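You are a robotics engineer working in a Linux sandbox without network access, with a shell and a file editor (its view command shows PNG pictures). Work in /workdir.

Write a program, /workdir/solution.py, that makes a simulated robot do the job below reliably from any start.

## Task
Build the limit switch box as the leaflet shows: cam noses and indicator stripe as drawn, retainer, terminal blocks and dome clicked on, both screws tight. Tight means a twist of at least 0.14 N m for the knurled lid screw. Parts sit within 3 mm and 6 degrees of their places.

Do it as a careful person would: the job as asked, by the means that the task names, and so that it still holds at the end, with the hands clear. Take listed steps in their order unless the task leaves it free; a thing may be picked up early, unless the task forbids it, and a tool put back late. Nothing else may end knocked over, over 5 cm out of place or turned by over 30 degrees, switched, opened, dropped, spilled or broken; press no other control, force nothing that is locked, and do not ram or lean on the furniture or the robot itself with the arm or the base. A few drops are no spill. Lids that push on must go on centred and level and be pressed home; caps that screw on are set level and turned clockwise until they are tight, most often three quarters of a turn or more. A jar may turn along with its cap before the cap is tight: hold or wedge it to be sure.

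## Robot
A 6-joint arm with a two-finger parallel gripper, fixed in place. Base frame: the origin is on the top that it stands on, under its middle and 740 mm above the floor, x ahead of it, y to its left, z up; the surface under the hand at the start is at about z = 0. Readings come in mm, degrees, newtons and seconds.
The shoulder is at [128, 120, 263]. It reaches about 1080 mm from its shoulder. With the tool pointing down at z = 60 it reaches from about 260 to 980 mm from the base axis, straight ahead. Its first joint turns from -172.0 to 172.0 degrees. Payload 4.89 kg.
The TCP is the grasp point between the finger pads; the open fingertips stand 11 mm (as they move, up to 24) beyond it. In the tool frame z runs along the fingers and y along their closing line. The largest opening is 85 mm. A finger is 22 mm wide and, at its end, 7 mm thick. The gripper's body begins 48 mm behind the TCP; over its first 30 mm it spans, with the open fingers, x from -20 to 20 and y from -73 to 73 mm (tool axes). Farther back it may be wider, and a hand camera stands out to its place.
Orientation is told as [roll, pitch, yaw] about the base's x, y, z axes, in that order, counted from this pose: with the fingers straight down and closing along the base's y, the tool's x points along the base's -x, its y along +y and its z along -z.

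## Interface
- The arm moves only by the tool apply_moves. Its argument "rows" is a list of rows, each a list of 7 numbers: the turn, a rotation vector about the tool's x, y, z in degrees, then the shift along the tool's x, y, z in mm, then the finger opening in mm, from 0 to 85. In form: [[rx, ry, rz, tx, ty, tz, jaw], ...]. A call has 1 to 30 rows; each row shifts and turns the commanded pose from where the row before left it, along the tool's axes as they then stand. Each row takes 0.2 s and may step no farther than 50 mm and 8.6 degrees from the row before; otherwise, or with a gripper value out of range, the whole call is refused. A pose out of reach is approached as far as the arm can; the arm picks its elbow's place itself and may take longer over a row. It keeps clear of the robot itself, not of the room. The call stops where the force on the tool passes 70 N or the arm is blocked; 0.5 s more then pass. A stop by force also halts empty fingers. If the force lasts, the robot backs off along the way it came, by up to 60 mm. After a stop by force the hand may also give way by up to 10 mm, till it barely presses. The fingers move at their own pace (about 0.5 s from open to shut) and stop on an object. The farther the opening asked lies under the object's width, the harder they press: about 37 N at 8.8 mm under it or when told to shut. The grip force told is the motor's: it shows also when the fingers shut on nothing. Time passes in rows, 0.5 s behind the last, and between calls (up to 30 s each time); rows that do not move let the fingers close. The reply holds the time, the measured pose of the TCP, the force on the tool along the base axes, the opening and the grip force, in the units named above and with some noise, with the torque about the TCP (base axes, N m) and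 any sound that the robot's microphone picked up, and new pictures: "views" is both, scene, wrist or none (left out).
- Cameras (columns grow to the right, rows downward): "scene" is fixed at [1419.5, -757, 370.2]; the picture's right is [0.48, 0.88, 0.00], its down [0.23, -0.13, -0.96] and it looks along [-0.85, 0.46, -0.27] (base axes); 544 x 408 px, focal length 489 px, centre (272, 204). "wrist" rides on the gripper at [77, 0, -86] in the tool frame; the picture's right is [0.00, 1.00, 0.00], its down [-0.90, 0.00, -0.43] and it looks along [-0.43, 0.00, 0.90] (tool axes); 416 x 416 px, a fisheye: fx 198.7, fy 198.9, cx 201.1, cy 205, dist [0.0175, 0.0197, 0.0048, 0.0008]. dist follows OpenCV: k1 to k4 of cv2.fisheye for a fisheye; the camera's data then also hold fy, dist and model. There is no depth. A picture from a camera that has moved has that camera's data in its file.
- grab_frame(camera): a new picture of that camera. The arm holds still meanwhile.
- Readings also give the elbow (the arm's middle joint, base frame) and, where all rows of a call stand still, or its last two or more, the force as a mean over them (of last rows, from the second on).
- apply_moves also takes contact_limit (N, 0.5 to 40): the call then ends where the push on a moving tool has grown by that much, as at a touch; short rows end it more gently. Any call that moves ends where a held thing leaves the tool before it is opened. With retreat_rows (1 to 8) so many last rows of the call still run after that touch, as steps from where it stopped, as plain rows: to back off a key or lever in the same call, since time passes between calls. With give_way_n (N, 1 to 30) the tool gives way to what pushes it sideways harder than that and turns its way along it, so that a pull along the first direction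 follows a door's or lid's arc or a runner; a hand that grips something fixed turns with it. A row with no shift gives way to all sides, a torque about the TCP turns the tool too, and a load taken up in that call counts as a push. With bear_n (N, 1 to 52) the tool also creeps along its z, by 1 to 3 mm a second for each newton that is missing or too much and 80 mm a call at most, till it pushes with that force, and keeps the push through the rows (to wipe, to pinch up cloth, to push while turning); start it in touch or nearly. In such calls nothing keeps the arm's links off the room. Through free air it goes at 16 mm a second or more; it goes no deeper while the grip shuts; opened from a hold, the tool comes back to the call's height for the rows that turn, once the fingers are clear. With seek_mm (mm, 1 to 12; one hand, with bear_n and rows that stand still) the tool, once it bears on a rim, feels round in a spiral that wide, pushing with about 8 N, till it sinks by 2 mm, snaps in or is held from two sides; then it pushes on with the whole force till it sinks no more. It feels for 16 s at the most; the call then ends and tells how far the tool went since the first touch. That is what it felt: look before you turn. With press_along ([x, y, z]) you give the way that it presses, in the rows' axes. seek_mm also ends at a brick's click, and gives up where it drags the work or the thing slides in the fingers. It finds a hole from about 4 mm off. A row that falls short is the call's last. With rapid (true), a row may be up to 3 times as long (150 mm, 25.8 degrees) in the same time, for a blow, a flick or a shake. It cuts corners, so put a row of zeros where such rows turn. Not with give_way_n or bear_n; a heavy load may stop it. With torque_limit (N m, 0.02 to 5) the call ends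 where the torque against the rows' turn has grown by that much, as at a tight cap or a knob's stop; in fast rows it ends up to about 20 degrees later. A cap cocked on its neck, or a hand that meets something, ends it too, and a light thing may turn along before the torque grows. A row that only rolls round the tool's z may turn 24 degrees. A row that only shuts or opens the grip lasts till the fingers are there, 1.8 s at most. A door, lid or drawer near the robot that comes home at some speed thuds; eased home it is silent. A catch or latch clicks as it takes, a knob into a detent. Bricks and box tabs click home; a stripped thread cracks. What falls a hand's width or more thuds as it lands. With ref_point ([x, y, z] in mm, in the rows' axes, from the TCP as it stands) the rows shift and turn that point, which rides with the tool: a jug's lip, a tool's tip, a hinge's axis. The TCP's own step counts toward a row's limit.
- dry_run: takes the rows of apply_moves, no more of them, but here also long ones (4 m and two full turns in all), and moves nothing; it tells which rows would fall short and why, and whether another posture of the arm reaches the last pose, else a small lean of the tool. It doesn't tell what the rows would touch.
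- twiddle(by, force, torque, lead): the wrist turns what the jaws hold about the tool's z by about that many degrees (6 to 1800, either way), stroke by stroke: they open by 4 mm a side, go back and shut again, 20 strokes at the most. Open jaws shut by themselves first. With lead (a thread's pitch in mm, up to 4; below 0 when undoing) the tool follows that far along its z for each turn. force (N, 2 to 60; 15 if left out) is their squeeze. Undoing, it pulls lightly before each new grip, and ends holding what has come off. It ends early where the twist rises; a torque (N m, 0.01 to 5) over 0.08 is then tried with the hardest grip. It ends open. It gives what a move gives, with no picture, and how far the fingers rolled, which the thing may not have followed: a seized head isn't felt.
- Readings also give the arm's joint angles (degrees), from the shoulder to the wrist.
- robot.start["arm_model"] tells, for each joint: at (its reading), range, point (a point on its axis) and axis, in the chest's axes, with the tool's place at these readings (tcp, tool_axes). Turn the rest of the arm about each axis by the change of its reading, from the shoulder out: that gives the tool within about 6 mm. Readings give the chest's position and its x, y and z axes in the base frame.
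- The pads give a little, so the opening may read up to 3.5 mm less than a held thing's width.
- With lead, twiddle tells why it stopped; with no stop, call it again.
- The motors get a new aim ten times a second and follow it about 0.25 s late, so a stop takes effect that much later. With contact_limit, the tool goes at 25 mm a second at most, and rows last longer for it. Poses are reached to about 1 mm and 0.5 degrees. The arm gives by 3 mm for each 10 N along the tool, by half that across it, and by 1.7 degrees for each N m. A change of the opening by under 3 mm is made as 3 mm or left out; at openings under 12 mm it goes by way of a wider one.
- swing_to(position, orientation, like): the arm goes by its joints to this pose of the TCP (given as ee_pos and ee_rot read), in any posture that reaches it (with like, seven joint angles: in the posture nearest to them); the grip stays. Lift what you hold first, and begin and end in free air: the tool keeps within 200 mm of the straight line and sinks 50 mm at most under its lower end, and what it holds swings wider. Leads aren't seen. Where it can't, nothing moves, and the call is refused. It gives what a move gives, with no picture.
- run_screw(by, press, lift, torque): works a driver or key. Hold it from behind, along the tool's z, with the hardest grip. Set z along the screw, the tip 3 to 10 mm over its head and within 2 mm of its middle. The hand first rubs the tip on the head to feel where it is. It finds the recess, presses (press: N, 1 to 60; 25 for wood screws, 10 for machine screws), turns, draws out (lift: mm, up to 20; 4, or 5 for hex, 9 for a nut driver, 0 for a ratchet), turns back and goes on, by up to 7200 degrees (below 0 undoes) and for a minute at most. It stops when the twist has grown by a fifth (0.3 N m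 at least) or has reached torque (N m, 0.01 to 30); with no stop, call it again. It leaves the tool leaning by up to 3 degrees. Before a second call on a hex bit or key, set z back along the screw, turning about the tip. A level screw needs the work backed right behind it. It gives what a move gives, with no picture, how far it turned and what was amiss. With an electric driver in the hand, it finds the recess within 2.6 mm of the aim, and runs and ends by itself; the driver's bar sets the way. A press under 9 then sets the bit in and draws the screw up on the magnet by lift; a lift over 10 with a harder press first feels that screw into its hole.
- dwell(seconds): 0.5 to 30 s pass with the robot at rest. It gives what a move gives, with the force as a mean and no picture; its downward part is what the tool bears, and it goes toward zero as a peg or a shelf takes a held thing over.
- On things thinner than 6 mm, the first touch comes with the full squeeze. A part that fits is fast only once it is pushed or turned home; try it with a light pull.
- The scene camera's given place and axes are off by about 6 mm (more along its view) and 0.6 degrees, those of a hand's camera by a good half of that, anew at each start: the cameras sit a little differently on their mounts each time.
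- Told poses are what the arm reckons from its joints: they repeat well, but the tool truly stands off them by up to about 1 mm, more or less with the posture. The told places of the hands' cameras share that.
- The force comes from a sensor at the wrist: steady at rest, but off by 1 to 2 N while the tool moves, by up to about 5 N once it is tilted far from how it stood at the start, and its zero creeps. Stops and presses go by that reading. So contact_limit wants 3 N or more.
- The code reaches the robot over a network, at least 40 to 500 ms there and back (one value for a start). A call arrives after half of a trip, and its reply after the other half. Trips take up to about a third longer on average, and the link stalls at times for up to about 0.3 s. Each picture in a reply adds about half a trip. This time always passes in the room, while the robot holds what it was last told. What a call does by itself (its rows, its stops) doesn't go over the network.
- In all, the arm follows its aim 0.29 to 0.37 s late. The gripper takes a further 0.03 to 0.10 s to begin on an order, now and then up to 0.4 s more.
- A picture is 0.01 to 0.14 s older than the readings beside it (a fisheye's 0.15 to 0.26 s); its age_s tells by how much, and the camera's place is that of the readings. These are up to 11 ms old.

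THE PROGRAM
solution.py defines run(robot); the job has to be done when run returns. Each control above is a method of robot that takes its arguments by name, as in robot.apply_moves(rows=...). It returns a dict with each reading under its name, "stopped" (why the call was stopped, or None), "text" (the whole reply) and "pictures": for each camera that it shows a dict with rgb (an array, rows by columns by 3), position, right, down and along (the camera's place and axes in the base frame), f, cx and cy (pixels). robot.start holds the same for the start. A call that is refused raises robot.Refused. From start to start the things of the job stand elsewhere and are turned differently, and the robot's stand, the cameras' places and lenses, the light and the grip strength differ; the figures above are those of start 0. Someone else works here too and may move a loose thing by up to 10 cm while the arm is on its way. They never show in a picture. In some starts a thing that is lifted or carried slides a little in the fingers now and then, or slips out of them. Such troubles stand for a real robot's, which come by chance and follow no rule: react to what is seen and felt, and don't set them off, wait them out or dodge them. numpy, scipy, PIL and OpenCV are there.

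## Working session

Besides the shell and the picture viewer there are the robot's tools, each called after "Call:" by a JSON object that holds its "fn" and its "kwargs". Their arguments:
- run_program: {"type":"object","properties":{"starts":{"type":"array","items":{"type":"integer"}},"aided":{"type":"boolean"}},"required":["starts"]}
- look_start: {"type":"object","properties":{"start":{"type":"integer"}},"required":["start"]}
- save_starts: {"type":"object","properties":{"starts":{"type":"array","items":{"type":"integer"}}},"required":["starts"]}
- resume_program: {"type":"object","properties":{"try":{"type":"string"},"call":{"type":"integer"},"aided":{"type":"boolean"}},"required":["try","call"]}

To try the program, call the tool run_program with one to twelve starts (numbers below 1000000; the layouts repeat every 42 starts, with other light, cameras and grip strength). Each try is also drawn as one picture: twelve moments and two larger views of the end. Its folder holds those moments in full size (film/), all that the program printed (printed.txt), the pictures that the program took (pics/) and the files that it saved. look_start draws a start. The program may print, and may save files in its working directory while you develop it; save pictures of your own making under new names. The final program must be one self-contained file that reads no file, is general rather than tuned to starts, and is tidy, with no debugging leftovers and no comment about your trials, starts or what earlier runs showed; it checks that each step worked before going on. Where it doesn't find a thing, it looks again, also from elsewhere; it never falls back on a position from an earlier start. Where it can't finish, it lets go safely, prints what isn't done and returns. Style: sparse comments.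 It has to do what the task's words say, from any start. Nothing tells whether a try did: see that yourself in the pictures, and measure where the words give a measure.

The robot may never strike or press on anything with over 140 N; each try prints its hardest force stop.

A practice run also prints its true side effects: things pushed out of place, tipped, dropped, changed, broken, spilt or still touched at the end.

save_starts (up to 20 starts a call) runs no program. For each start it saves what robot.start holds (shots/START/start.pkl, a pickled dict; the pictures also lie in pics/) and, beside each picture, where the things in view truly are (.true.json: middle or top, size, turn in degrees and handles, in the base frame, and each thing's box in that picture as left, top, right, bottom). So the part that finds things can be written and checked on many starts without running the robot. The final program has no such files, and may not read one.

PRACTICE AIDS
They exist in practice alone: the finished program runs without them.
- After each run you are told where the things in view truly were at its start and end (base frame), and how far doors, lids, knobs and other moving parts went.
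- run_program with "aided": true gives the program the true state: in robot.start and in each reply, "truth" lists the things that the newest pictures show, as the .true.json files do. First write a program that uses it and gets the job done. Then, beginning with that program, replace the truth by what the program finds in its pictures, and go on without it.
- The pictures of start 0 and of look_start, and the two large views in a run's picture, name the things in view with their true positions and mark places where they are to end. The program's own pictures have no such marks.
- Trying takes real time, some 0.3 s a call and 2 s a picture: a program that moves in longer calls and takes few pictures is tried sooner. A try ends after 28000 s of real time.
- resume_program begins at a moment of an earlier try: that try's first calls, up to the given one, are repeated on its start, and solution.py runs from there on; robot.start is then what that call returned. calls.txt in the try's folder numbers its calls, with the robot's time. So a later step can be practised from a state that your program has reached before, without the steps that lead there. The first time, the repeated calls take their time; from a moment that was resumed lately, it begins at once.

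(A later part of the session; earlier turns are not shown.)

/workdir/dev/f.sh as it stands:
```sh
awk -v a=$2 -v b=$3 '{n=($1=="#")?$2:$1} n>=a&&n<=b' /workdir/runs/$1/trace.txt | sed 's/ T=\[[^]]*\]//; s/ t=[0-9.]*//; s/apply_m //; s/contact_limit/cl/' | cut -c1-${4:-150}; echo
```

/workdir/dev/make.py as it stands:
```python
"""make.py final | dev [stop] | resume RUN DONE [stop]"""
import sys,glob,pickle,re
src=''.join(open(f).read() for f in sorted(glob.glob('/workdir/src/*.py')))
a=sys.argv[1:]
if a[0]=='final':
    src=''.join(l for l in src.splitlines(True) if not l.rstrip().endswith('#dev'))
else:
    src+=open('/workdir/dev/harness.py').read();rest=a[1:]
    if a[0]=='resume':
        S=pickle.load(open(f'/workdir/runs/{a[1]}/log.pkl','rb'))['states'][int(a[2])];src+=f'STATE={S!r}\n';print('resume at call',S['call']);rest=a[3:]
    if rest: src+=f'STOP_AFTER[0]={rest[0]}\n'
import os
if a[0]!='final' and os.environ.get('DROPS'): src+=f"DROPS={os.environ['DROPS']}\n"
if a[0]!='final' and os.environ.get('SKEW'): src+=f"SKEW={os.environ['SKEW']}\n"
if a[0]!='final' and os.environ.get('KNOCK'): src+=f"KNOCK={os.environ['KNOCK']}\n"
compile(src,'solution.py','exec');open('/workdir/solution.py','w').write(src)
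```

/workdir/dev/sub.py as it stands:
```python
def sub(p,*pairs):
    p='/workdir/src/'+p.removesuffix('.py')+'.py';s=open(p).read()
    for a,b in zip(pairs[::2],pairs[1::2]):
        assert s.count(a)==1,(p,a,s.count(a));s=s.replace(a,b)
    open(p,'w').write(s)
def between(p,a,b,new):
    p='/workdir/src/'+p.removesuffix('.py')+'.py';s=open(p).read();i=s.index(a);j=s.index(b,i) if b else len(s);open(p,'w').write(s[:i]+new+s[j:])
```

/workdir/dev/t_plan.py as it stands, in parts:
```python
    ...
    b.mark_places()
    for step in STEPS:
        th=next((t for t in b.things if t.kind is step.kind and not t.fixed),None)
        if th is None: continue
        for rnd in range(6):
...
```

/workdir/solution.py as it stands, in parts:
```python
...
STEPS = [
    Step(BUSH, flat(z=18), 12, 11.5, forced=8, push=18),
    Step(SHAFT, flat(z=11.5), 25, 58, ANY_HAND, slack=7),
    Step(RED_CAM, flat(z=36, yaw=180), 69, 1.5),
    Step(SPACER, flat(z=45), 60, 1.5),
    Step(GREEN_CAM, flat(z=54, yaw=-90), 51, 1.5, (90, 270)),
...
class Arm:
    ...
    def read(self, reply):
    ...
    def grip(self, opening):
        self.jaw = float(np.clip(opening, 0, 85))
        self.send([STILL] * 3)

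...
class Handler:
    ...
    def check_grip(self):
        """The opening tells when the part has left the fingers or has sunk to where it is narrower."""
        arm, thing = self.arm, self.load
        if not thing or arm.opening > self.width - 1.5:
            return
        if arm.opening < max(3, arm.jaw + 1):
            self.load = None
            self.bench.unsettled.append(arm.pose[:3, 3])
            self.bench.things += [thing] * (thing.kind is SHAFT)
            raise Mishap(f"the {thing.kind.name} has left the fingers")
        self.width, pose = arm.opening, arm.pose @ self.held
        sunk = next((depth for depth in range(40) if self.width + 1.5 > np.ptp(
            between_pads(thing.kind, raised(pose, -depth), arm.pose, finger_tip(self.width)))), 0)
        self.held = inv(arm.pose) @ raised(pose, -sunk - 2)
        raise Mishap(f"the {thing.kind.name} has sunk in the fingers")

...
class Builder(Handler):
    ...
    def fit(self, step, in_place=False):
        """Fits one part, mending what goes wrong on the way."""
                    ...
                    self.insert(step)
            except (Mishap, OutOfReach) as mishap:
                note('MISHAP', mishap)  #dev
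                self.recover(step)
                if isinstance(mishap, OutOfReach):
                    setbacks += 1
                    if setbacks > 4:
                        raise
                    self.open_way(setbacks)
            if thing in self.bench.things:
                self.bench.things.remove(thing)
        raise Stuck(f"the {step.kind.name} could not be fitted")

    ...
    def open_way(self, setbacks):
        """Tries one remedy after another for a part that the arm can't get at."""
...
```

Call:
{"fn": "run_program", "kwargs": {"starts": [260,261,262,263,264,265,266,267,269,270,271,272], "aided": true}}

```text
start 260: the program ran to its end; ended at 2924 s after 933 calls; force stops 0; side effects: none; picture: runs/035_start260/film.png
truly, at the start (base frame, mm): shaft bush middle [575.0, -398.0, 9.0], turned -55.0 degrees; cam shaft middle [615.0, -205.0, 51.0], turned 0.0 degrees; red cam middle [668.0, -328.0, 5.0], turned 68.0 degrees; cam spacer middle [606.0, -330.0, 5.0], turned -69.0 degrees; green cam middle [517.0, -524.0, 5.0], turned 28.0 degrees; microswitch middle [423.0, -208.0, 5.0], turned -145.0 degrees; microswitch middle [418.0, -466.0, 5.0], turned 123.0 degrees; switch insulator middle [275.0, -445.0, 4.0], turned -79.0 degrees; switch box lid middle [243.0, -222.0, 30.0], turned 98.0 degrees; indicator drum middle [491.0, -416.0, 8.0], turned 61.0 degrees; switch retainer middle [62.0, -330.0, 6.0], turned -34.0 degrees; grey terminal block middle [805.0, -544.0, 8.0], turned 70.0 degrees; blue terminal block middle [775.0, -351.0, 8.0], turned 144.0 degrees; yellow terminal block middle [640.0, -465.0, 8.0], turned 142.0 degrees; knurled lid screw middle [513.0, -190.0, 6.0], turned 19.0 degrees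; knurled lid screw middle [448.0, -229.0, 7.0], turned -56.0 degrees
truly, at the end (base frame, mm): switch box lid middle [450.0, -320.0, 64.0], turned 180.0 degrees; indicator drum middle [450.0, -320.0, 101.0], turned -180.0 degrees; knurled lid screw middle [378.0, -320.0, 59.0], turned 121.0 degrees; knurled lid screw middle [522.0, -320.0, 59.0], turned -154.0 degrees; clear dome middle [450.0, -320.0, 102.0], turned -50.0 degrees; limit switch box leaflet middle [584.0, -13.0, 133.0], turned -2.0 degrees
The limit switch box is built.
calls 933 pics 278 real 2527 cpu 249 done 17 mishaps 4

start 261: the program ran to its end; ended at 1871 s after 702 calls; force stops 0; side effects: none; picture: runs/035_start261/film.png
truly, at the start (base frame, mm): shaft bush middle [750.0, 366.0, 9.0], turned -163.0 degrees; cam shaft middle [615.0, 255.0, 51.0], turned 45.0 degrees; red cam middle [820.0, 294.0, 5.0], turned 2.0 degrees; cam spacer middle [954.0, 124.0, 5.0], turned 1.0 degrees; green cam middle [714.0, 52.0, 5.0], turned -118.0 degrees; microswitch middle [451.0, -30.0, 5.0], turned -129.0 degrees; microswitch middle [224.0, -297.0, 5.0], turned 110.0 degrees; switch insulator middle [614.0, -119.0, 4.0], turned 76.0 degrees; switch box lid middle [478.0, 127.0, 30.0], turned 33.0 degrees; indicator drum middle [746.0, 452.0, 8.0], turned 15.0 degrees; switch retainer middle [376.0, -257.0, 6.0], turned 65.0 degrees; grey terminal block middle [897.0, 22.0, 8.0], turned -13.0 degrees; blue terminal block middle [850.0, 111.0, 8.0], turned -155.0 degrees; yellow terminal block middle [676.0, 389.0, 8.0], turned -96.0 degrees; knurled lid screw middle [823.0, 55.0, 6.0], turned 167.0 degrees; knurled lid screw middle [752.0, 155.0, 6.0], turned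 -25.0 degrees
truly, at the end (base frame, mm): switch box lid middle [580.0, 57.0, 64.0], turned 45.0 degrees; indicator drum middle [581.0, 57.0, 101.0], turned 45.0 degrees; knurled lid screw middle [631.0, 107.0, 59.0], turned 132.0 degrees; knurled lid screw middle [529.0, 6.0, 59.0], turned 162.0 degrees; clear dome middle [580.0, 57.0, 102.0], turned 73.0 degrees; limit switch box leaflet middle [422.0, 371.0, 133.0], turned 51.0 degrees
The limit switch box is built.
calls 702 pics 184 real 1713 cpu 156 done 17 mishaps 1

start 262: the program ran to its end; ended at 2074 s after 684 calls; force stops 0; side effects: none; picture: runs/035_start262/film.png
truly, at the start (base frame, mm): shaft bush middle [936.0, 210.0, 9.0], turned 48.0 degrees; cam shaft middle [650.0, 361.0, 51.0], turned 45.0 degrees; red cam middle [678.0, 529.0, 5.0], turned 120.0 degrees; cam spacer middle [928.0, 308.0, 5.0], turned -112.0 degrees; green cam middle [890.0, 365.0, 5.0], turned -43.0 degrees; microswitch middle [491.0, 251.0, 5.0], turned -166.0 degrees; microswitch middle [496.0, -203.0, 5.0], turned -32.0 degrees; switch insulator middle [789.0, 119.0, 4.0], turned -80.0 degrees; switch box lid middle [512.0, 9.0, 30.0], turned -10.0 degrees; indicator drum middle [820.0, 458.0, 8.0], turned -76.0 degrees; switch retainer middle [361.0, -55.0, 6.0], turned 76.0 degrees; grey terminal block middle [795.0, 243.0, 8.0], turned 59.0 degrees; blue terminal block middle [843.0, 297.0, 8.0], turned 38.0 degrees; yellow terminal block middle [767.0, 24.0, 8.0], turned 30.0 degrees; knurled lid screw middle [359.0, 207.0, 6.0], turned 101.0 degrees; knurled lid screw middle [698.0, 159.0, 11.0], turned -124.0 degrees
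truly, at the end (base frame, mm): switch box lid middle [615.0, 163.0, 64.0], turned 45.0 degrees; indicator drum middle [615.0, 163.0, 101.0], turned -136.0 degrees; knurled lid screw middle [666.0, 214.0, 59.0], turned 174.0 degrees; knurled lid screw middle [564.0, 112.0, 59.0], turned 162.0 degrees; clear dome middle [615.0, 163.0, 102.0], turned 114.0 degrees; limit switch box leaflet middle [328.0, 351.0, 133.0], turned 45.0 degrees
The limit switch box is built.
calls 684 pics 175 real 1883 cpu 151 done 17 mishaps 1

start 263: the program ran to its end; ended at 2176 s after 739 calls; force stops 0; side effects: none; picture: runs/035_start263/film.png
truly, at the start (base frame, mm): shaft bush middle [601.0, -264.0, 9.0], turned -150.0 degrees; cam shaft middle [565.0, -205.0, 51.0], turned 0.0 degrees; red cam middle [768.0, -167.0, 5.0], turned 89.0 degrees; cam spacer middle [547.0, -304.0, 5.0], turned -10.0 degrees; green cam middle [715.0, -575.0, 5.0], turned -159.0 degrees; microswitch middle [539.0, -490.0, 5.0], turned -54.0 degrees; microswitch middle [350.0, -436.0, 5.0], turned -162.0 degrees; switch insulator middle [31.0, -455.0, 4.0], turned 123.0 degrees; switch box lid middle [201.0, -440.0, 30.0], turned -78.0 degrees; indicator drum middle [878.0, -287.0, 8.0], turned 134.0 degrees; switch retainer middle [52.0, -340.0, 6.0], turned -18.0 degrees; grey terminal block middle [491.0, -414.0, 8.0], turned -177.0 degrees; blue terminal block middle [484.0, -160.0, 8.0], turned 167.0 degrees; yellow terminal block middle [645.0, -348.0, 8.0], turned -88.0 degrees; knurled lid screw middle [423.0, -171.0, 6.0], turned -69.0 degrees; knurled lid screw middle [555.0, -407.0, 6.0], turned -143.0 degrees
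truly, at the end (base frame, mm): switch box lid middle [400.0, -320.0, 64.0], turned 0.0 degrees; indicator drum middle [400.0, -320.0, 101.0], turned -180.0 degrees; knurled lid screw middle [328.0, -320.0, 59.0], turned 93.0 degrees; knurled lid screw middle [472.0, -320.0, 59.0], turned 117.0 degrees; clear dome middle [400.0, -320.0, 102.0], turned 155.0 degrees; limit switch box leaflet middle [467.0, 8.0, 133.0], turned -3.0 degrees
The limit switch box is built.
calls 739 pics 201 real 2005 cpu 153 done 17 mishaps 1

start 264: the program ran to its end; ended at 2597 s after 920 calls; force stops 0; side effects: none; picture: runs/035_start264/film.png
truly, at the start (base frame, mm): shaft bush middle [480.0, -513.0, 9.0], turned 4.0 degrees; cam shaft middle [665.0, -255.0, 51.0], turned 0.0 degrees; red cam middle [590.0, -216.0, 5.0], turned 35.0 degrees; cam spacer middle [659.0, -345.0, 5.0], turned -60.0 degrees; green cam middle [894.0, -379.0, 5.0], turned -17.0 degrees; microswitch middle [355.0, -436.0, 5.0], turned -159.0 degrees; microswitch middle [112.0, -276.0, 5.0], turned 74.0 degrees; switch insulator middle [144.0, -435.0, 4.0], turned 100.0 degrees; switch box lid middle [121.0, -537.0, 30.0], turned 17.0 degrees; indicator drum middle [848.0, -457.0, 8.0], turned 172.0 degrees; switch retainer middle [137.0, -364.0, 6.0], turned 37.0 degrees; grey terminal block middle [939.0, -565.0, 8.0], turned -87.0 degrees; blue terminal block middle [834.0, -140.0, 8.0], turned 174.0 degrees; yellow terminal block middle [830.0, -321.0, 8.0], turned -23.0 degrees; knurled lid screw middle [382.0, -243.0, 6.0], turned -24.0 degrees; knurled lid screw middle [584.0, -494.0, 6.0], turned -57.0 degrees
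truly, at the end (base frame, mm): switch box lid middle [500.0, -370.0, 64.0], turned 0.0 degrees; indicator drum middle [500.0, -371.0, 101.0], turned -180.0 degrees; knurled lid screw middle [572.0, -370.0, 59.0], turned -128.0 degrees; knurled lid screw middle [428.0, -370.0, 59.0], turned 121.0 degrees; clear dome middle [500.0, -370.0, 102.0], turned -147.0 degrees; limit switch box leaflet middle [481.0, -31.0, 133.0], turned 0.0 degrees
The limit switch box is built.
calls 920 pics 264 real 2242 cpu 221 done 17 mishaps 2

start 265: the program ran to its end; ended at 1927 s after 743 calls; force stops 0; side effects: none; picture: runs/035_start265/film.png
truly, at the start (base frame, mm): shaft bush middle [816.0, -195.0, 9.0], turned -87.0 degrees; cam shaft middle [785.0, -226.0, 51.0], turned -45.0 degrees; red cam middle [905.0, -201.0, 5.0], turned 99.0 degrees; cam spacer middle [467.0, -227.0, 5.0], turned 44.0 degrees; green cam middle [727.0, -93.0, 5.0], turned -84.0 degrees; microswitch middle [420.0, -282.0, 5.0], turned 85.0 degrees; microswitch middle [518.0, 78.0, 5.0], turned 70.0 degrees; switch insulator middle [398.0, -81.0, 4.0], turned 172.0 degrees; switch box lid middle [426.0, 198.0, 30.0], turned 172.0 degrees; indicator drum middle [684.0, -355.0, 8.0], turned 33.0 degrees; switch retainer middle [283.0, 0.0, 6.0], turned -52.0 degrees; grey terminal block middle [850.0, -361.0, 8.0], turned 10.0 degrees; blue terminal block middle [763.0, -384.0, 8.0], turned 119.0 degrees; yellow terminal block middle [858.0, -526.0, 8.0], turned 119.0 degrees; knurled lid screw middle [597.0, -440.0, 6.0], turned -80.0 degrees; knurled lid screw middle [607.0, -300.0, 6.0], turned -7.0 degrees
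truly, at the end (base frame, mm): switch box lid middle [587.0, -191.0, 64.0], turned 135.0 degrees; indicator drum middle [587.0, -191.0, 101.0], turned -45.0 degrees; knurled lid screw middle [638.0, -242.0, 59.0], turned -143.0 degrees; knurled lid screw middle [536.0, -140.0, 59.0], turned 131.0 degrees; clear dome middle [587.0, -191.0, 102.0], turned 35.0 degrees; limit switch box leaflet middle [763.0, 83.0, 133.0], turned -46.0 degrees
The limit switch box is built.
calls 743 pics 191 real 1786 cpu 160 done 17 mishaps 1

start 266: the program ran to its end; ended at 2335 s after 801 calls; force stops 0; side effects: none; picture: runs/035_start266/film.png
truly, at the start (base frame, mm): shaft bush middle [525.0, -421.0, 9.0], turned -53.0 degrees; cam shaft middle [715.0, -155.0, 51.0], turned 0.0 degrees; red cam middle [943.0, -313.0, 5.0], turned -141.0 degrees; cam spacer middle [920.0, -220.0, 5.0], turned -78.0 degrees; green cam middle [707.0, -506.0, 5.0], turned -48.0 degrees; microswitch middle [734.0, -280.0, 5.0], turned 111.0 degrees; microswitch middle [420.0, -586.0, 5.0], turned 172.0 degrees; switch insulator middle [432.0, -333.0, 4.0], turned -1.0 degrees; switch box lid middle [296.0, -281.0, 30.0], turned 4.0 degrees; indicator drum middle [822.0, -315.0, 8.0], turned 102.0 degrees; switch retainer middle [188.0, -266.0, 6.0], turned 14.0 degrees; grey terminal block middle [498.0, -368.0, 8.0], turned 166.0 degrees; blue terminal block middle [730.0, -357.0, 8.0], turned -101.0 degrees; yellow terminal block middle [752.0, -100.0, 8.0], turned 41.0 degrees; knurled lid screw middle [558.0, -488.0, 6.0], turned -135.0 degrees; clear dome middle [450.0, -461.0, 13.0], turned -124.0 degrees
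truly, at the end (base frame, mm): switch box lid middle [550.0, -270.0, 64.0], turned 0.0 degrees; indicator drum middle [550.0, -270.0, 101.0], turned 0.0 degrees; knurled lid screw middle [622.0, -270.0, 59.0], turned 88.0 degrees; knurled lid screw middle [478.0, -270.0, 59.0], turned 148.0 degrees; clear dome middle [550.0, -270.0, 102.0], turned -94.0 degrees; limit switch box leaflet middle [475.0, -71.0, 133.0], turned 0.0 degrees
The limit switch box is built.
calls 801 pics 215 real 2055 cpu 174 done 17 mishaps 0

start 267: the program ran to its end; ended at 2069 s after 733 calls; force stops 0; side effects: none; picture: runs/035_start267/film.png
truly, at the start (base frame, mm): shaft bush middle [721.0, -389.0, 9.0], turned 122.0 degrees; cam shaft middle [665.0, -255.0, 51.0], turned 0.0 degrees; red cam middle [874.0, -223.0, 5.0], turned 137.0 degrees; cam spacer middle [607.0, -286.0, 5.0], turned -113.0 degrees; microswitch middle [44.0, -556.0, 5.0], turned 137.0 degrees; microswitch middle [304.0, -272.0, 5.0], turned 180.0 degrees; switch insulator middle [128.0, -416.0, 4.0], turned -69.0 degrees; switch box lid middle [446.0, -538.0, 30.0], turned -27.0 degrees; indicator drum middle [761.0, -515.0, 8.0], turned -156.0 degrees; switch retainer middle [278.0, -449.0, 6.0], turned -8.0 degrees; grey terminal block middle [733.0, -446.0, 8.0], turned -112.0 degrees; blue terminal block middle [874.0, -373.0, 8.0], turned -145.0 degrees; yellow terminal block middle [811.0, -325.0, 8.0], turned -27.0 degrees; knurled lid screw middle [677.0, -209.0, 6.0], turned -49.0 degrees; knurled lid screw middle [615.0, -579.0, 6.0], turned -4.0 degrees; clear dome middle [447.0, -215.0, 13.0], turned -167.0 degrees
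truly, at the end (base frame, mm): switch box lid middle [500.0, -370.0, 64.0], turned 0.0 degrees; indicator drum middle [500.0, -370.0, 101.0], turned -180.0 degrees; knurled lid screw middle [428.0, -370.0, 59.0], turned 122.0 degrees; knurled lid screw middle [572.0, -370.0, 59.0], turned 82.0 degrees; clear dome middle [500.0, -370.0, 102.0], turned 178.0 degrees; limit switch box leaflet middle [538.0, -29.0, 133.0], turned 4.0 degrees
The limit switch box is built.
calls 733 pics 188 real 1943 cpu 170 done 17 mishaps 1

start 269: the program ran to its end; ended at 2014 s after 750 calls; force stops 0; side effects: none; picture: runs/035_start269/film.png
truly, at the start (base frame, mm): shaft bush middle [566.0, -573.0, 9.0], turned 132.0 degrees; cam shaft middle [715.0, -255.0, 51.0], turned 0.0 degrees; red cam middle [680.0, -370.0, 5.0], turned -25.0 degrees; cam spacer middle [853.0, -386.0, 5.0], turned 73.0 degrees; green cam middle [935.0, -287.0, 5.0], turned -42.0 degrees; microswitch middle [316.0, -482.0, 5.0], turned -45.0 degrees; microswitch middle [605.0, -488.0, 5.0], turned -27.0 degrees; switch insulator middle [187.0, -507.0, 4.0], turned 146.0 degrees; switch box lid middle [231.0, -303.0, 30.0], turned 159.0 degrees; indicator drum middle [762.0, -394.0, 8.0], turned 76.0 degrees; switch retainer middle [204.0, -560.0, 6.0], turned -21.0 degrees; grey terminal block middle [693.0, -507.0, 8.0], turned -163.0 degrees; blue terminal block middle [466.0, -246.0, 8.0], turned -29.0 degrees; yellow terminal block middle [747.0, -146.0, 8.0], turned 180.0 degrees; knurled lid screw middle [592.0, -237.0, 6.0], turned 28.0 degrees; knurled lid screw middle [799.0, -548.0, 6.0], turned -15.0 degrees
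truly, at the end (base frame, mm): switch box lid middle [550.0, -370.0, 64.0], turned 180.0 degrees; indicator drum middle [550.0, -370.0, 101.0], turned 1.0 degrees; knurled lid screw middle [478.0, -370.0, 59.0], turned 60.0 degrees; knurled lid screw middle [622.0, -370.0, 59.0], turned 153.0 degrees; clear dome middle [550.0, -370.0, 102.0], turned -98.0 degrees; limit switch box leaflet middle [469.0, -82.0, 133.0], turned 5.0 degrees
The limit switch box is built.
calls 750 pics 198 real 1808 cpu 158 done 17 mishaps 0

start 270: the program ran to its end; ended at 2240 s after 759 calls; force stops 0; side effects: none; picture: runs/035_start270/film.png
truly, at the start (base frame, mm): shaft bush middle [752.0, -374.0, 9.0], turned 94.0 degrees; cam shaft middle [715.0, -205.0, 51.0], turned 0.0 degrees; red cam middle [626.0, -501.0, 5.0], turned -133.0 degrees; cam spacer middle [699.0, -310.0, 5.0], turned -81.0 degrees; green cam middle [698.0, -140.0, 5.0], turned -79.0 degrees; microswitch middle [81.0, -346.0, 5.0], turned -92.0 degrees; microswitch middle [409.0, -273.0, 5.0], turned -164.0 degrees; switch insulator middle [556.0, -184.0, 4.0], turned 162.0 degrees; switch box lid middle [199.0, -226.0, 30.0], turned -175.0 degrees; indicator drum middle [837.0, -487.0, 8.0], turned 78.0 degrees; switch retainer middle [155.0, -357.0, 6.0], turned -37.0 degrees; grey terminal block middle [625.0, -445.0, 8.0], turned 92.0 degrees; blue terminal block middle [462.0, -466.0, 8.0], turned 29.0 degrees; yellow terminal block middle [920.0, -313.0, 8.0], turned 133.0 degrees; knurled lid screw middle [877.0, -127.0, 6.0], turned 26.0 degrees; knurled lid screw middle [971.0, -144.0, 6.0], turned -82.0 degrees
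truly, at the end (base frame, mm): switch box lid middle [550.0, -320.0, 64.0], turned -180.0 degrees; indicator drum middle [550.0, -320.0, 101.0], turned 0.0 degrees; knurled lid screw middle [622.0, -320.0, 59.0], turned 91.0 degrees; knurled lid screw middle [478.0, -320.0, 59.0], turned 113.0 degrees; clear dome middle [550.0, -320.0, 102.0], turned -71.0 degrees; limit switch box leaflet middle [548.0, 14.0, 133.0], turned 1.0 degrees
The limit switch box is built.
calls 759 pics 201 real 1974 cpu 169 done 17 mishaps 0

start 271: the program ran to its end; ended at 1816 s after 687 calls; force stops 0; side effects: none; picture: runs/035_start271/film.png
truly, at the start (base frame, mm): shaft bush middle [501.0, -460.0, 9.0], turned -41.0 degrees; cam shaft middle [715.0, -205.0, 51.0], turned 0.0 degrees; red cam middle [681.0, -302.0, 5.0], turned -103.0 degrees; cam spacer middle [718.0, -556.0, 5.0], turned -155.0 degrees; green cam middle [990.0, -270.0, 5.0], turned 130.0 degrees; microswitch middle [681.0, -434.0, 5.0], turned 166.0 degrees; microswitch middle [623.0, -219.0, 5.0], turned -58.0 degrees; switch insulator middle [248.0, -510.0, 4.0], turned -78.0 degrees; switch box lid middle [395.0, -439.0, 30.0], turned 88.0 degrees; indicator drum middle [875.0, -320.0, 8.0], turned 156.0 degrees; switch retainer middle [200.0, -520.0, 6.0], turned -12.0 degrees; grey terminal block middle [474.0, -417.0, 8.0], turned 90.0 degrees; blue terminal block middle [689.0, -365.0, 8.0], turned 113.0 degrees; yellow terminal block middle [678.0, -133.0, 8.0], turned -10.0 degrees; knurled lid screw middle [765.0, -406.0, 6.0], turned 81.0 degrees; knurled lid screw middle [817.0, -435.0, 6.0], turned -82.0 degrees
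truly, at the end (base frame, mm): switch box lid middle [550.0, -320.0, 64.0], turned -180.0 degrees; indicator drum middle [549.0, -320.0, 101.0], turned 180.0 degrees; knurled lid screw middle [478.0, -320.0, 59.0], turned 114.0 degrees; knurled lid screw middle [622.0, -320.0, 59.0], turned 85.0 degrees; clear dome middle [550.0, -320.0, 102.0], turned 57.0 degrees; limit switch box leaflet middle [582.0, 27.0, 133.0], turned 2.0 degrees
The limit switch box is built.
calls 687 pics 183 real 1762 cpu 151 done 17 mishaps 1

start 272: the program ran to its end; ended at 2187 s after 772 calls; force stops 0; side effects: none; picture: runs/035_start272/film.png
truly, at the start (base frame, mm): shaft bush middle [813.0, -451.0, 9.0], turned 9.0 degrees; cam shaft middle [665.0, -205.0, 51.0], turned 0.0 degrees; red cam middle [558.0, -124.0, 5.0], turned 89.0 degrees; cam spacer middle [698.0, -303.0, 5.0], turned 75.0 degrees; green cam middle [840.0, -405.0, 5.0], turned 166.0 degrees; microswitch middle [511.0, -433.0, 5.0], turned -130.0 degrees; microswitch middle [187.0, -446.0, 5.0], turned 152.0 degrees; switch box lid middle [257.0, -278.0, 30.0], turned 31.0 degrees; indicator drum middle [704.0, -72.0, 8.0], turned 158.0 degrees; switch retainer middle [117.0, -372.0, 6.0], turned 3.0 degrees; grey terminal block middle [642.0, -504.0, 8.0], turned -178.0 degrees; blue terminal block middle [486.0, -510.0, 8.0], turned -108.0 degrees; yellow terminal block middle [842.0, -257.0, 8.0], turned 92.0 degrees; knurled lid screw middle [787.0, -306.0, 6.0], turned -161.0 degrees; knurled lid screw middle [842.0, -544.0, 6.0], turned 82.0 degrees; clear dome middle [322.0, -445.0, 13.0], turned -150.0 degrees
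truly, at the end (base frame, mm): switch box lid middle [500.0, -320.0, 64.0], turned 0.0 degrees; indicator drum middle [500.0, -320.0, 101.0], turned -180.0 degrees; knurled lid screw middle [428.0, -320.0, 59.0], turned 59.0 degrees; knurled lid screw middle [572.0, -320.0, 59.0], turned 145.0 degrees; clear dome middle [500.0, -320.0, 102.0], turned -134.0 degrees; limit switch box leaflet middle [448.0, 30.0, 133.0], turned -2.0 degrees
The limit switch box is built.
calls 772 pics 201 real 1926 cpu 160 done 17 mishaps 0
```

```bash
cd /workdir; for d in runs/035_*; do r=$(basename $d); echo "== $r leant $(grep -c leant $d/trace.txt)"; bash dev/brief.sh $r | grep -E "MISHAP|FORCED|drift|inspect lid [0-9]|TROUBLE|drag|out of reach|thud|leant" | cut -c1-150; grep -E "inspect lid [0-9]" $d/trace.txt | tail -n +2 | cut -c1-90; done
```

```text
== 035_start260 leant 0
# 189 drag [-27.  18.   0.]
# 342 MISHAP the blue terminal block is not where it was
# 544 FORCED knock [-0.3  2.2  0. ] 7 4.0
# 605 drift 0.26 [-0.1 -0.   0.7] 0.05
# 605 MISHAP the lid may have been knocked
# 615 inspect lid 0.78 [-0.   1.9  3.5] [-0.  0.  7.]
# 623 MISHAP the lid has sunk in the fingers
# 721 MISHAP the lid was not found
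# 750 inspect lid 0.81 [-0.3  1.8  3.6] [-0.1 -0.   6.7]
# 615 inspect lid 0.78 [-0.   1.9  3.5] [-0.  0.  7.]
# 750 inspect lid 0.81 [-0.3  1.8  3.6] [-0.1 -0.   6.7]
# 770 inspect lid 0.74 [ 0.1  0.2 -0.4] [ 0.1 -0.   0.1]
== 035_start261 leant 0
# 463 FORCED knock [ 1.5 -1.6  0. ] 8 3.4
# 496 drift 0.17 [ 0.1 -0.4  0.2] 0.0
# 496 MISHAP the lid may have been knocked
# 505 inspect lid 0.79 [ 0.4 -3.2  3.6] [0.3 0.1 8. ]
# 505 inspect lid 0.79 [ 0.4 -3.2  3.6] [0.3 0.1 8. ]
# 525 inspect lid 0.73 [ 0.1  0.1 -0.5] [ 0.3  0.1 -0.2]
== 035_start262 leant 0
# 558 MISHAP the lid screw does not go in
== 035_start263 leant 0
# 514 MISHAP the lid is not where it was
== 035_start264 leant 0
748 apply_m {contact_limit:6, n:8, j:31} t=2061.9 p=[223.3, -448.3, 43.9] F=[1.6, -1.3, 2.9] o=31.5 out of reach, approached as far as the arm can: ro
# 749 MISHAP the fingers met something beside the lid screw
# 783 MISHAP the lid screw has left the fingers
== 035_start265 leant 0
# 556 FORCED knock [-1.3 -1.8  0. ] -2 3.0
# 591 MISHAP the lid screw does not go in
# 600 inspect lid 0.77 [-0.3 -0.4 -0.1] [ 0. -0.  0.]
== 035_start266 leant 0
# 428 drag [36.  0.  0.]
# 594 FORCED knock [-1.9  1.   0. ] 1 1.8
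== 035_start267 leant 0
15 apply_m {n:18, j:85} t=38.9 p=[172.7, -345.6, 599.1] F=[0.2, -0.1, 0.2] o=85.3 out of reach, approached as far as the arm can: row 15 (row 15: the 
17 apply_m {n:19, j:85} t=40.6 p=[172.7, -345.4, 600.1] F=[-0.3, -0.7, -0.2] o=85.3 out of reach, approached as far as the arm can: row 2 (row 2: the 
19 apply_m {n:30, j:85} t=42.1 p=[172.7, -345.4, 600.0] F=[-0.3, -0.6, -0.1] o=85.3 out of reach, approached as far as the arm can: row 1 (row 1: the 
# 508 FORCED knock [-1.  -1.9  0. ] 8 4.2
# 558 drift 0.24 [-0.1  0.   0.7] 0.04
# 558 MISHAP the lid may have been knocked
# 567 inspect lid 0.78 [-1.3 -2.3  3.7] [0.1 0.2 7.1]
# 567 inspect lid 0.78 [-1.3 -2.3  3.7] [0.1 0.2 7.1]
# 587 inspect lid 0.78 [-0.1  0.1 -0.1] [0.3 0.3 0.4]
== 035_start269 leant 0
# 555 FORCED knock [0.6 2.1 0. ] -1 1.2
== 035_start270 leant 0
# 563 FORCED knock [ 2.2 -0.2  0. ] 1 3.1
== 035_start271 leant 0
# 483 FORCED knock [2.2 0.3 0. ] -9 3.7
# 499 drift 0.18 [ 0.7 -0.3  0.3] -0.05
# 499 MISHAP the lid may have been knocked
# 508 inspect lid 0.8 [ 2.9 -0.   3.7] [-0.1  0.1 -8.2]
# 508 inspect lid 0.8 [ 2.9 -0.   3.7] [-0.1  0.1 -8.2]
# 528 inspect lid 0.72 [ 0.4  0.3 -0.1] [ 0.1  0.2 -0. ]
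== 035_start272 leant 0
# 569 FORCED knock [-0.6  2.1  0. ] 0 0.6
```

```bash
cd /workdir && sh dev/f.sh 035_start260 615 632 190 | cut -c1-190; sh dev/f.sh 035_start260 632 752 150 | grep "^#" | cut -c1-150; echo; sh dev/f.sh 035_start264 700 830 150 | grep "^#" | cut -c1-150;  sh dev/f.sh 035_start264 745 749 400
```

```text
615 pic 174
# 615 inspect lid 0.78 [-0.   1.9  3.5] [-0.  0.  7.]
616 {n:1, j:85} p=[415.0, -319.9, 145.3] r=[0.3, -15.0, 180.0] F=[-0.2, 0.5, -0.5] o=85.1 g=0.1 
617 {n:25, j:55} p=[450.9, -317.6, 144.8] r=[-0.2, 0.3, -53.1] F=[0.25, 0.53, -0.23] o=55.2 g=0.1 
618 pic 175
# 618 pre 0.75 0.78 [ 0.1 -0.1  0.3]
619 {n:4, j:55} p=[450.8, -317.9, 132.8] r=[-0.2, 0.3, -53.1] F=[0.23, 0.32, 0.03] o=55.2 g=0.1 
620 {cl:6, n:8, j:55} p=[450.6, -317.9, 104.5] r=[-0.2, 0.3, -53.1] F=[0.28, 0.46, 0.25] o=55.2 g=0.1 
621 {n:3, j:0} p=[450.5, -318.0, 104.5] r=[-0.2, 0.2, -53.1] F=[0.2, 0.57, 0.78] o=46.4 g=42.9 
# 621 closed 47.7 46.4 42.9
622 pic 176
# 622 hold 1 0.7 [0.4 0.3 0. ] [-0. -0. -0.]
623 {n:5, j:0} p=[450.5, -317.8, 143.4] r=[-0.2, 0.3, -53.1] F=[0.4, 0.53, -0.46] o=5.5 g=3.6 stopped in row 5: the held thing left the tool; the commanded pose is now the measured one
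# 623 MISHAP the lid has sunk in the fingers
624 {n:19, j:0} p=[725.4, -370.5, 116.1] r=[-0.2, 0.3, -40.1] F=[1.29, 0.42, -0.02] o=0.0 g=31.8 
625 {n:4, j:0} p=[725.6, -369.9, 118.2] r=[0.0, -0.2, -40.1] F=[1.0, 0.65, 0.2] o=0.0 g=32.1 
626 {n:4, j:0} p=[725.9, -369.3, 279.7] r=[0.0, -0.2, -40.1] F=[0.3, 1.2, -0.7] o=0.0 g=31.5 
627 {n:22, j:85} p=[725.0, -453.9, 280.0] r=[-0.2, 0.0, -144.4] F=[0.58, 1.27, -0.54] o=85.1 g=0.2 
628 pic 177
629 {n:11, j:85} p=[725.3, -537.4, 279.8] r=[-0.1, -0.1, -149.1] F=[0.69, 0.51, -0.21] o=85.1 g=0.0 
630 pic 178
631 {n:21, j:85} p=[469.9, -404.1, 314.8] r=[0.2, 0.0, -64.7] F=[0.81, -0.04, -0.39] o=85.1 g=0.1 
632 pic 179

# 678 large [ 921.2 -790. ] 1 [0.13, 0.15, 0.13]
# 682 examine [ 451.2 -226.2   12. ] {shaft:(0.35 0.35), insulato:(0.46 0.46), grey ter:(0.35 0.35), lid scre:(0.69 0.69), dome:(0.29 0.26)}
# 684 large [ 458.8 -403.8] 2 [0.1, 0.15, 0.15]
# 713 examine [ 478.8 -258.8   12. ] {shaft:(0.45 0.45), insulato:(0.45 0.45), lid scre:(0.67 0.67), dome:(0.22 0.19)}
# 715 large [ 327.6 -386.9] 2 [0.06, 0.08, 0.08]
# 719 examine [ 493.8 -416.2   12. ] {bush:(0.28 0.28), yellow t:(0.34 0.34), indicato:(0.81 0.81)}
# 721 large [ 477.6 -210.7] 2 [0.11, 0.09, 0.13]
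# 721 MISHAP the lid was not found
# 721 way []
# 750 inspect lid 0.81 [-0.3  1.8  3.6] [-0.1 -0.   6.7]

# 700 dab (2 0) 8.5
# 702 dab (-2 0) 0.0
# 703 gap 3.6 [-0.7  0.9]
# 704 press 8.0 109.0 False
# 711 inspect lid screw 0.62 [0.6 0.2 3.5] [ 0.2 -0.5 -0. ]
# 722 inspect lid screw 0.64 [ 0.5  0.4 -0.6] [ 0.5 -0.6 -0. ]
# 722 CHECKPOINT 14 t 1993.1 real 1713 cpu 178
# 726 examine [ 223.6 -456.3    5.4] {lid scre:(0.55 0.55)}
# 726 found lid screw [ 241.1 -485.6    3.1] -150 83 0.55
# 726 staging 233 0 0 31
# 729 pre 0.66 0.55 [-1.2 -0.4 -0.2]
# 732 closed 17.2 17.2 37.8
# 742 examine [ 201.6 -486.1    7. ] {lid scre:(0.54 0.54)}
# 742 found lid screw [ 185.  -515.3    2.5] 150 83 0.54
# 742 fitting 60 48 -35 31
# 746 pre 0.64 0.54 [ 0.5 -0.  -0.1]
# 749 MISHAP the fingers met something beside the lid screw
# 758 examine [ 201.7 -486.3    6.4] {lid scre:(0.56 0.56)}
# 758 found lid screw [ 184.9 -515.5    2.1] 150 83 0.56
# 758 staging 233 0 0 31
# 761 pre 0.57 0.56 [-0.1  0.4  0.1]
# 764 closed 17.2 17.2 38.0
# 774 examine [ 214.6 -469.4    5.6] {lid scre:(0.61 0.61)}
# 774 found lid screw [ 189.2 -491.7    2.3] 130 83 0.61
# 774 fitting 60 48 -35 31
# 777 pre 0.61 0.61 [0.5 0.4 0. ]
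# 780 closed 17.2 17.2 37.7
# 781 hold 1 0.65 [0.6 1.1 0.7] [-1.  -0.   0.9]
# 783 MISHAP the lid screw has left the fingers
# 788 inspect lid screw 0.23 [-0.5 -2.  -1.8] [-0.7 -0.4 -0. ]
# 805 examine [ 307.5 -378.8   12. ] {shaft:(0.29 0.29), insulato:(0.33 0.29), grey ter:(0.28 0.28), lid scre:(0.62 0.62), dome:(0.25 0.24)}
# 805 found lid screw [ 333.9 -351.2    1.9] -45 83 0.62
# 805 fitting 60 48 -35 31
# 808 pre 0.63 0.62 [-0.5 -0.1 -0.1]
# 811 closed 17.2 17.6 37.5
# 812 hold 1 0.64 [ 0.3 -1.3  0.3] [ 0.9 -0.  -0.8]
# 815 hold 1 0.65 [-0.2  0.3 -0. ] [0.  0.  0.8]
# 815 hold 29 0.67 [-0.5 -0.2  0.1] [ 0.  -0.3 -0.2]
# 815 drift 0.63 [0.  0.1 0.1] 0.19
# 817 dab (0 0) -0.2
# 818 gap 3.9 [-0.3 -0.4]
# 819 press 8.0 108.6 False
# 826 inspect lid screw 0.62 [-0.8  0.1  3.6] [ 0.1  0.7 -0. ]
745 {n:17, j:31} p=[223.1, -447.7, 66.2] r=[-0.2, 47.8, 59.8] F=[1.9, -1.18, 2.97] o=31.5 g=0.0 
746 pic 217
# 746 pre 0.64 0.54 [ 0.5 -0.  -0.1]
747 {n:4, j:31} p=[223.1, -448.0, 54.5] r=[-0.2, 47.8, 59.8] F=[2.41, -0.83, 2.69] o=31.5 g=0.0 
748 {cl:6, n:8, j:31} p=[223.3, -448.3, 43.9] r=[-0.2, 47.8, 59.8] F=[1.6, -1.3, 2.9] o=31.5 g=0.0 out of reach, approached as far as the arm can: row 3 (row 3: the arm would meet the robot's body; short by 4.0 mm and 0.0 degrees)
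749 {n:5, j:31} p=[223.5, -448.5, 83.7] r=[-0.2, 47.8, 59.8] F=[2.23, -0.39, 1.84] o=31.5 g=0.2 
# 749 MISHAP the fingers met something beside the lid screw
```

```bash
cd /workdir && cat > /tmp/e.py <<'E'
exec(open('dev/sub.py').read())
sub('60_handling','''            return
        if arm.opening < max(3, arm.jaw + 1):''','''            return
        arm.grip(arm.jaw)
        if arm.opening < max(3, arm.jaw + 1):''')
sub('70_builder','''                    self.open_way(setbacks)
''','''                    self.open_way(setbacks)
                    # A part that is nowhere on the table may have fallen onto its seat.
                    self.at_seat |= all(other.fixed or other.kind is not step.kind for other in self.bench.things)
''')
E
python3 /tmp/e.py; python3 dev/make.py final; awk 'length>120{print FILENAME": "FNR}' solution.py; wc solution.py; grep -nE "note\(|sketch\(|checkpoint|restore\(|maybe_drop|traceback|open\(|pickle|truth" solution.py
python3 - <<'E'
import ast,re,collections
s=open('/workdir/solution.py').read();t=ast.parse(s)
names=collections.Counter(re.findall(r'[A-Za-z_]\w*',s))
defs=[n.name for n in ast.walk(t) if isinstance(n,(ast.FunctionDef,ast.ClassDef))]+[x.id for n in t.body if isinstance(n,ast.Assign) for tt in n.targets for x in ast.walk(tt) if isinstance(x,ast.Name)]
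print('unused',[d for d in defs if names[d]<2])
for f in ast.walk(t):
    if isinstance(f,ast.FunctionDef):
        st={n.id for n in ast.walk(f) if isinstance(n,ast.Name) and isinstance(n.ctx,ast.Store)}|{a.arg for a in f.args.args}
        ld={n.id for n in ast.walk(f) if isinstance(n,ast.Name) and isinstance(n.ctx,ast.Load)}
        u=st-ld-{'_','self'}
        if u: print(f.name,u)
import builtins
allst={n.id for n in ast.walk(t) if isinstance(n,ast.Name) and isinstance(n.ctx,ast.Store)}|set(defs)|{a.arg for n in ast.walk(t) if isinstance(n,ast.arguments) for a in n.args+n.kwonlyargs+[x for x in (n.vararg,n.kwarg) if x]}|{(a.asname or a.name) for n in ast.walk(t) if isinstance(n,(ast.Import,ast.ImportFrom)) for a in n.names}|{n.name for n in ast.walk(t) if isinstance(n,ast.ExceptHandler)}
print('undefined',{n.id for n in ast.walk(t) if isinstance(n,ast.Name)}-allst-set(dir(builtins)))
E
grep -n "^ *#" solution.py | grep -v -- "-----"; sed -n '/^class Builder/,/def is_within/p;/^def run/,$p' solution.py
```

```text
  2366  14089 117731 solution.py
unused []
undefined set()
198:# Box frame: x runs from the switch posts to the terminal rail, the cable glands face -y.
199:# A part's frame has its origin under its middle, with z up as it is fitted.
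296:# The leaflet's origin is the middle of its lower edge; it faces -y.
457:# The empty hand at whatever opening.
554:        # A crease that nearly coincides with an outline can't be told from it.
967:        # The told camera and tool poses differ by a steady shift; the camera's is the later reading.
1028:        # The foot hides the surroundings of the board, and the board those of the foot.
1058:    # Seen along its board, it looks much like itself turned round.
1118:    # Shadows and the fixture's plate are darker than the table, and as blue or a little bluer.
1163:    # It may lie askew on something else.
1810:    # An unknown spot that touches the leaflet is its shadow, and one behind it lies off the table.
1833:        # The table ends close behind the leaflet, along the box's length.
2150:                    # A part that is nowhere on the table may have fallen onto its seat.
2320:        # A fit well under the seat has caught on the part below.
2324:            # Glare can hide a part that the hand has just felt going home.
class Builder(Handler):
    """Works through the leaflet."""

    def __init__(self, robot):
        arm = Arm(robot)
        super().__init__(arm, Bench(arm))
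        self.done = self.retries = 0
        self.at_seat = self.inserted = self.tight = False

    def explore(self):
        bench = self.bench
        views = bench.look_around()
        bench.edge_past_leaflet()
        views = bench.find_fixtures(views)
        views = bench.survey(places_within(bench.box.pose, 1080, 680), views)
        bench.take_stock(views)
        self.leaflet_home = bench.leaflet
        if self.make_way():
            views = bench.survey(places_within(bench.box.pose, 1080, 680))
        bench.calibrate()
        bench.update_large(views)
        bench.take_stock(views)
        bench.mark_places()
        self.make_way()

    def build(self):
        self.explore()
        for step in STEPS[self.done:]:
            self.fit(step)
            self.done += 1

    def clear_up(self):
        """Puts down what is held, takes the hand away and puts the leaflet back."""
        if self.load:
            with contextlib.suppress(Mishap, Stuck):
                self.put_aside(self.lean)
        if self.load:
            self.arm.move(placed(self.arm.aim, self.arm.aim[:3, 3] * [1, 1, 0]), speed=25, contact_limit=4)
            self.let_go(self.width + 10, 60)
        self.lift(max(0, 220 - self.arm.aim[2, 3]))
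        self.put_leaflet_back()

    def fit(self, step, in_place=False):
        """Fits one part, mending what goes wrong on the way."""
        drives = setbacks = self.retries = 0
        self.at_seat = self.inserted = in_place
        for _ in range(17):
            thing = self.inspect(step) if self.at_seat and not self.load else None
            if thing and self.inserted and self.is_home(step, thing, drives):
                thing.fixed = True
                self.bench.unsettled.clear()
                self.bench.failed.clear()
                return
            if step is FIRST_SCREW and self.retries and not (thing or self.load):
                self.reseat_lid()
            self.at_seat = self.inserted or bool(thing and not self.bench.failed)
            try:
                if thing is None:
                    drives = 0
                    if step.kind is DRUM:
                        self.square_shaft()
                    self.fetch(step)
                    self.insert(step)
                elif self.inserted and step.forced and drives < 3 and self.is_within(step, thing, step.forced + 2):
                    drives += 1
                    if step.kind is SCREW:
                        self.tighten(step, thing)
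                    else:
                        self.press_on(step)
                elif step.kind is SCREW and drives and self.inserted:
                    break
                else:
                    drives = 0
                    self.take_back(step, thing)
                    self.insert(step)
            except (Mishap, OutOfReach) as mishap:
                self.recover(step)
                if isinstance(mishap, OutOfReach):
                    setbacks += 1
                    if setbacks > 4:
                        raise
                    self.open_way(setbacks)
                    # A part that is nowhere on the table may have fallen onto its seat.
                    self.at_seat |= all(other.fixed or other.kind is not step.kind for other in self.bench.things)
            if thing in self.bench.things:
                self.bench.things.remove(thing)
        raise Stuck(f"the {step.kind.name} could not be fitted")

    def reseat_lid(self):
        """Until a screw holds it, the lid may get knocked onto the housing's rim."""
        bench = self.bench
        memory = self.retries, bench.unsettled, bench.failed
        bench.things = [thing for thing in bench.things if thing.kind is not LID]
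        bench.unsettled, bench.failed = [], []
        self.fit(LID_STEP, in_place=True)
        self.retries, bench.unsettled, bench.failed = memory
        self.inserted = False

    def recover(self, step):
        """Puts the part down for a fresh grip; the shaft, which can only be laid flat, gets more tries first."""
        self.retries += 1
        if self.load and (step.kind is not SHAFT or self.retries % 3 == 0):
            self.at_seat = False
            with contextlib.suppress(Mishap):
                self.put_aside(self.lean or 50 * (step.kind is SHAFT))

    def open_way(self, setbacks):
        """Tries one remedy after another for a part that the arm can't get at."""
        if self.load or self.make_way(45):
            return
        if setbacks == 2:
            self.put_leaflet_back()
        else:
            self.bench.start_afresh()

    def is_within(self, step, thing, height):
def run(robot):
    builder = Builder(robot)
    for stage in (builder.build, builder.clear_up):
        try:
            stage()
        except Exception as problem:
            print(f"Trouble: {problem}.")
    if builder.done < len(STEPS):
        print("Not fitted:", ", ".join(step.kind.name for step in STEPS[builder.done:]))
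    else:
        print("The limit switch box is built.")
```

```bash
cd /workdir && cat > /tmp/e.py <<'E'
exec(open('dev/sub.py').read())
sub('70_builder','''        for step in STEPS[self.done:]:
            self.fit(step)''','''        for step in STEPS:
            if STEPS.index(step) < self.done: continue  #dev
            self.fit(step)''')
E
python3 /tmp/e.py; python3 dev/make.py final; grep -c "#dev" solution.py; md5sum solution.py; cp solution.py dev/final_a.py; tail -14 solution.py
```

```text
0
15aa320813574b9fefcae20d394f5c88  solution.py
        self.lift(40)


def run(robot):
    builder = Builder(robot)
    for stage in (builder.build, builder.clear_up):
        try:
            stage()
        except Exception as problem:
            print(f"Trouble: {problem}.")
    if builder.done < len(STEPS):
        print("Not fitted:", ", ".join(step.kind.name for step in STEPS[builder.done:]))
    else:
        print("The limit switch box is built.")
```

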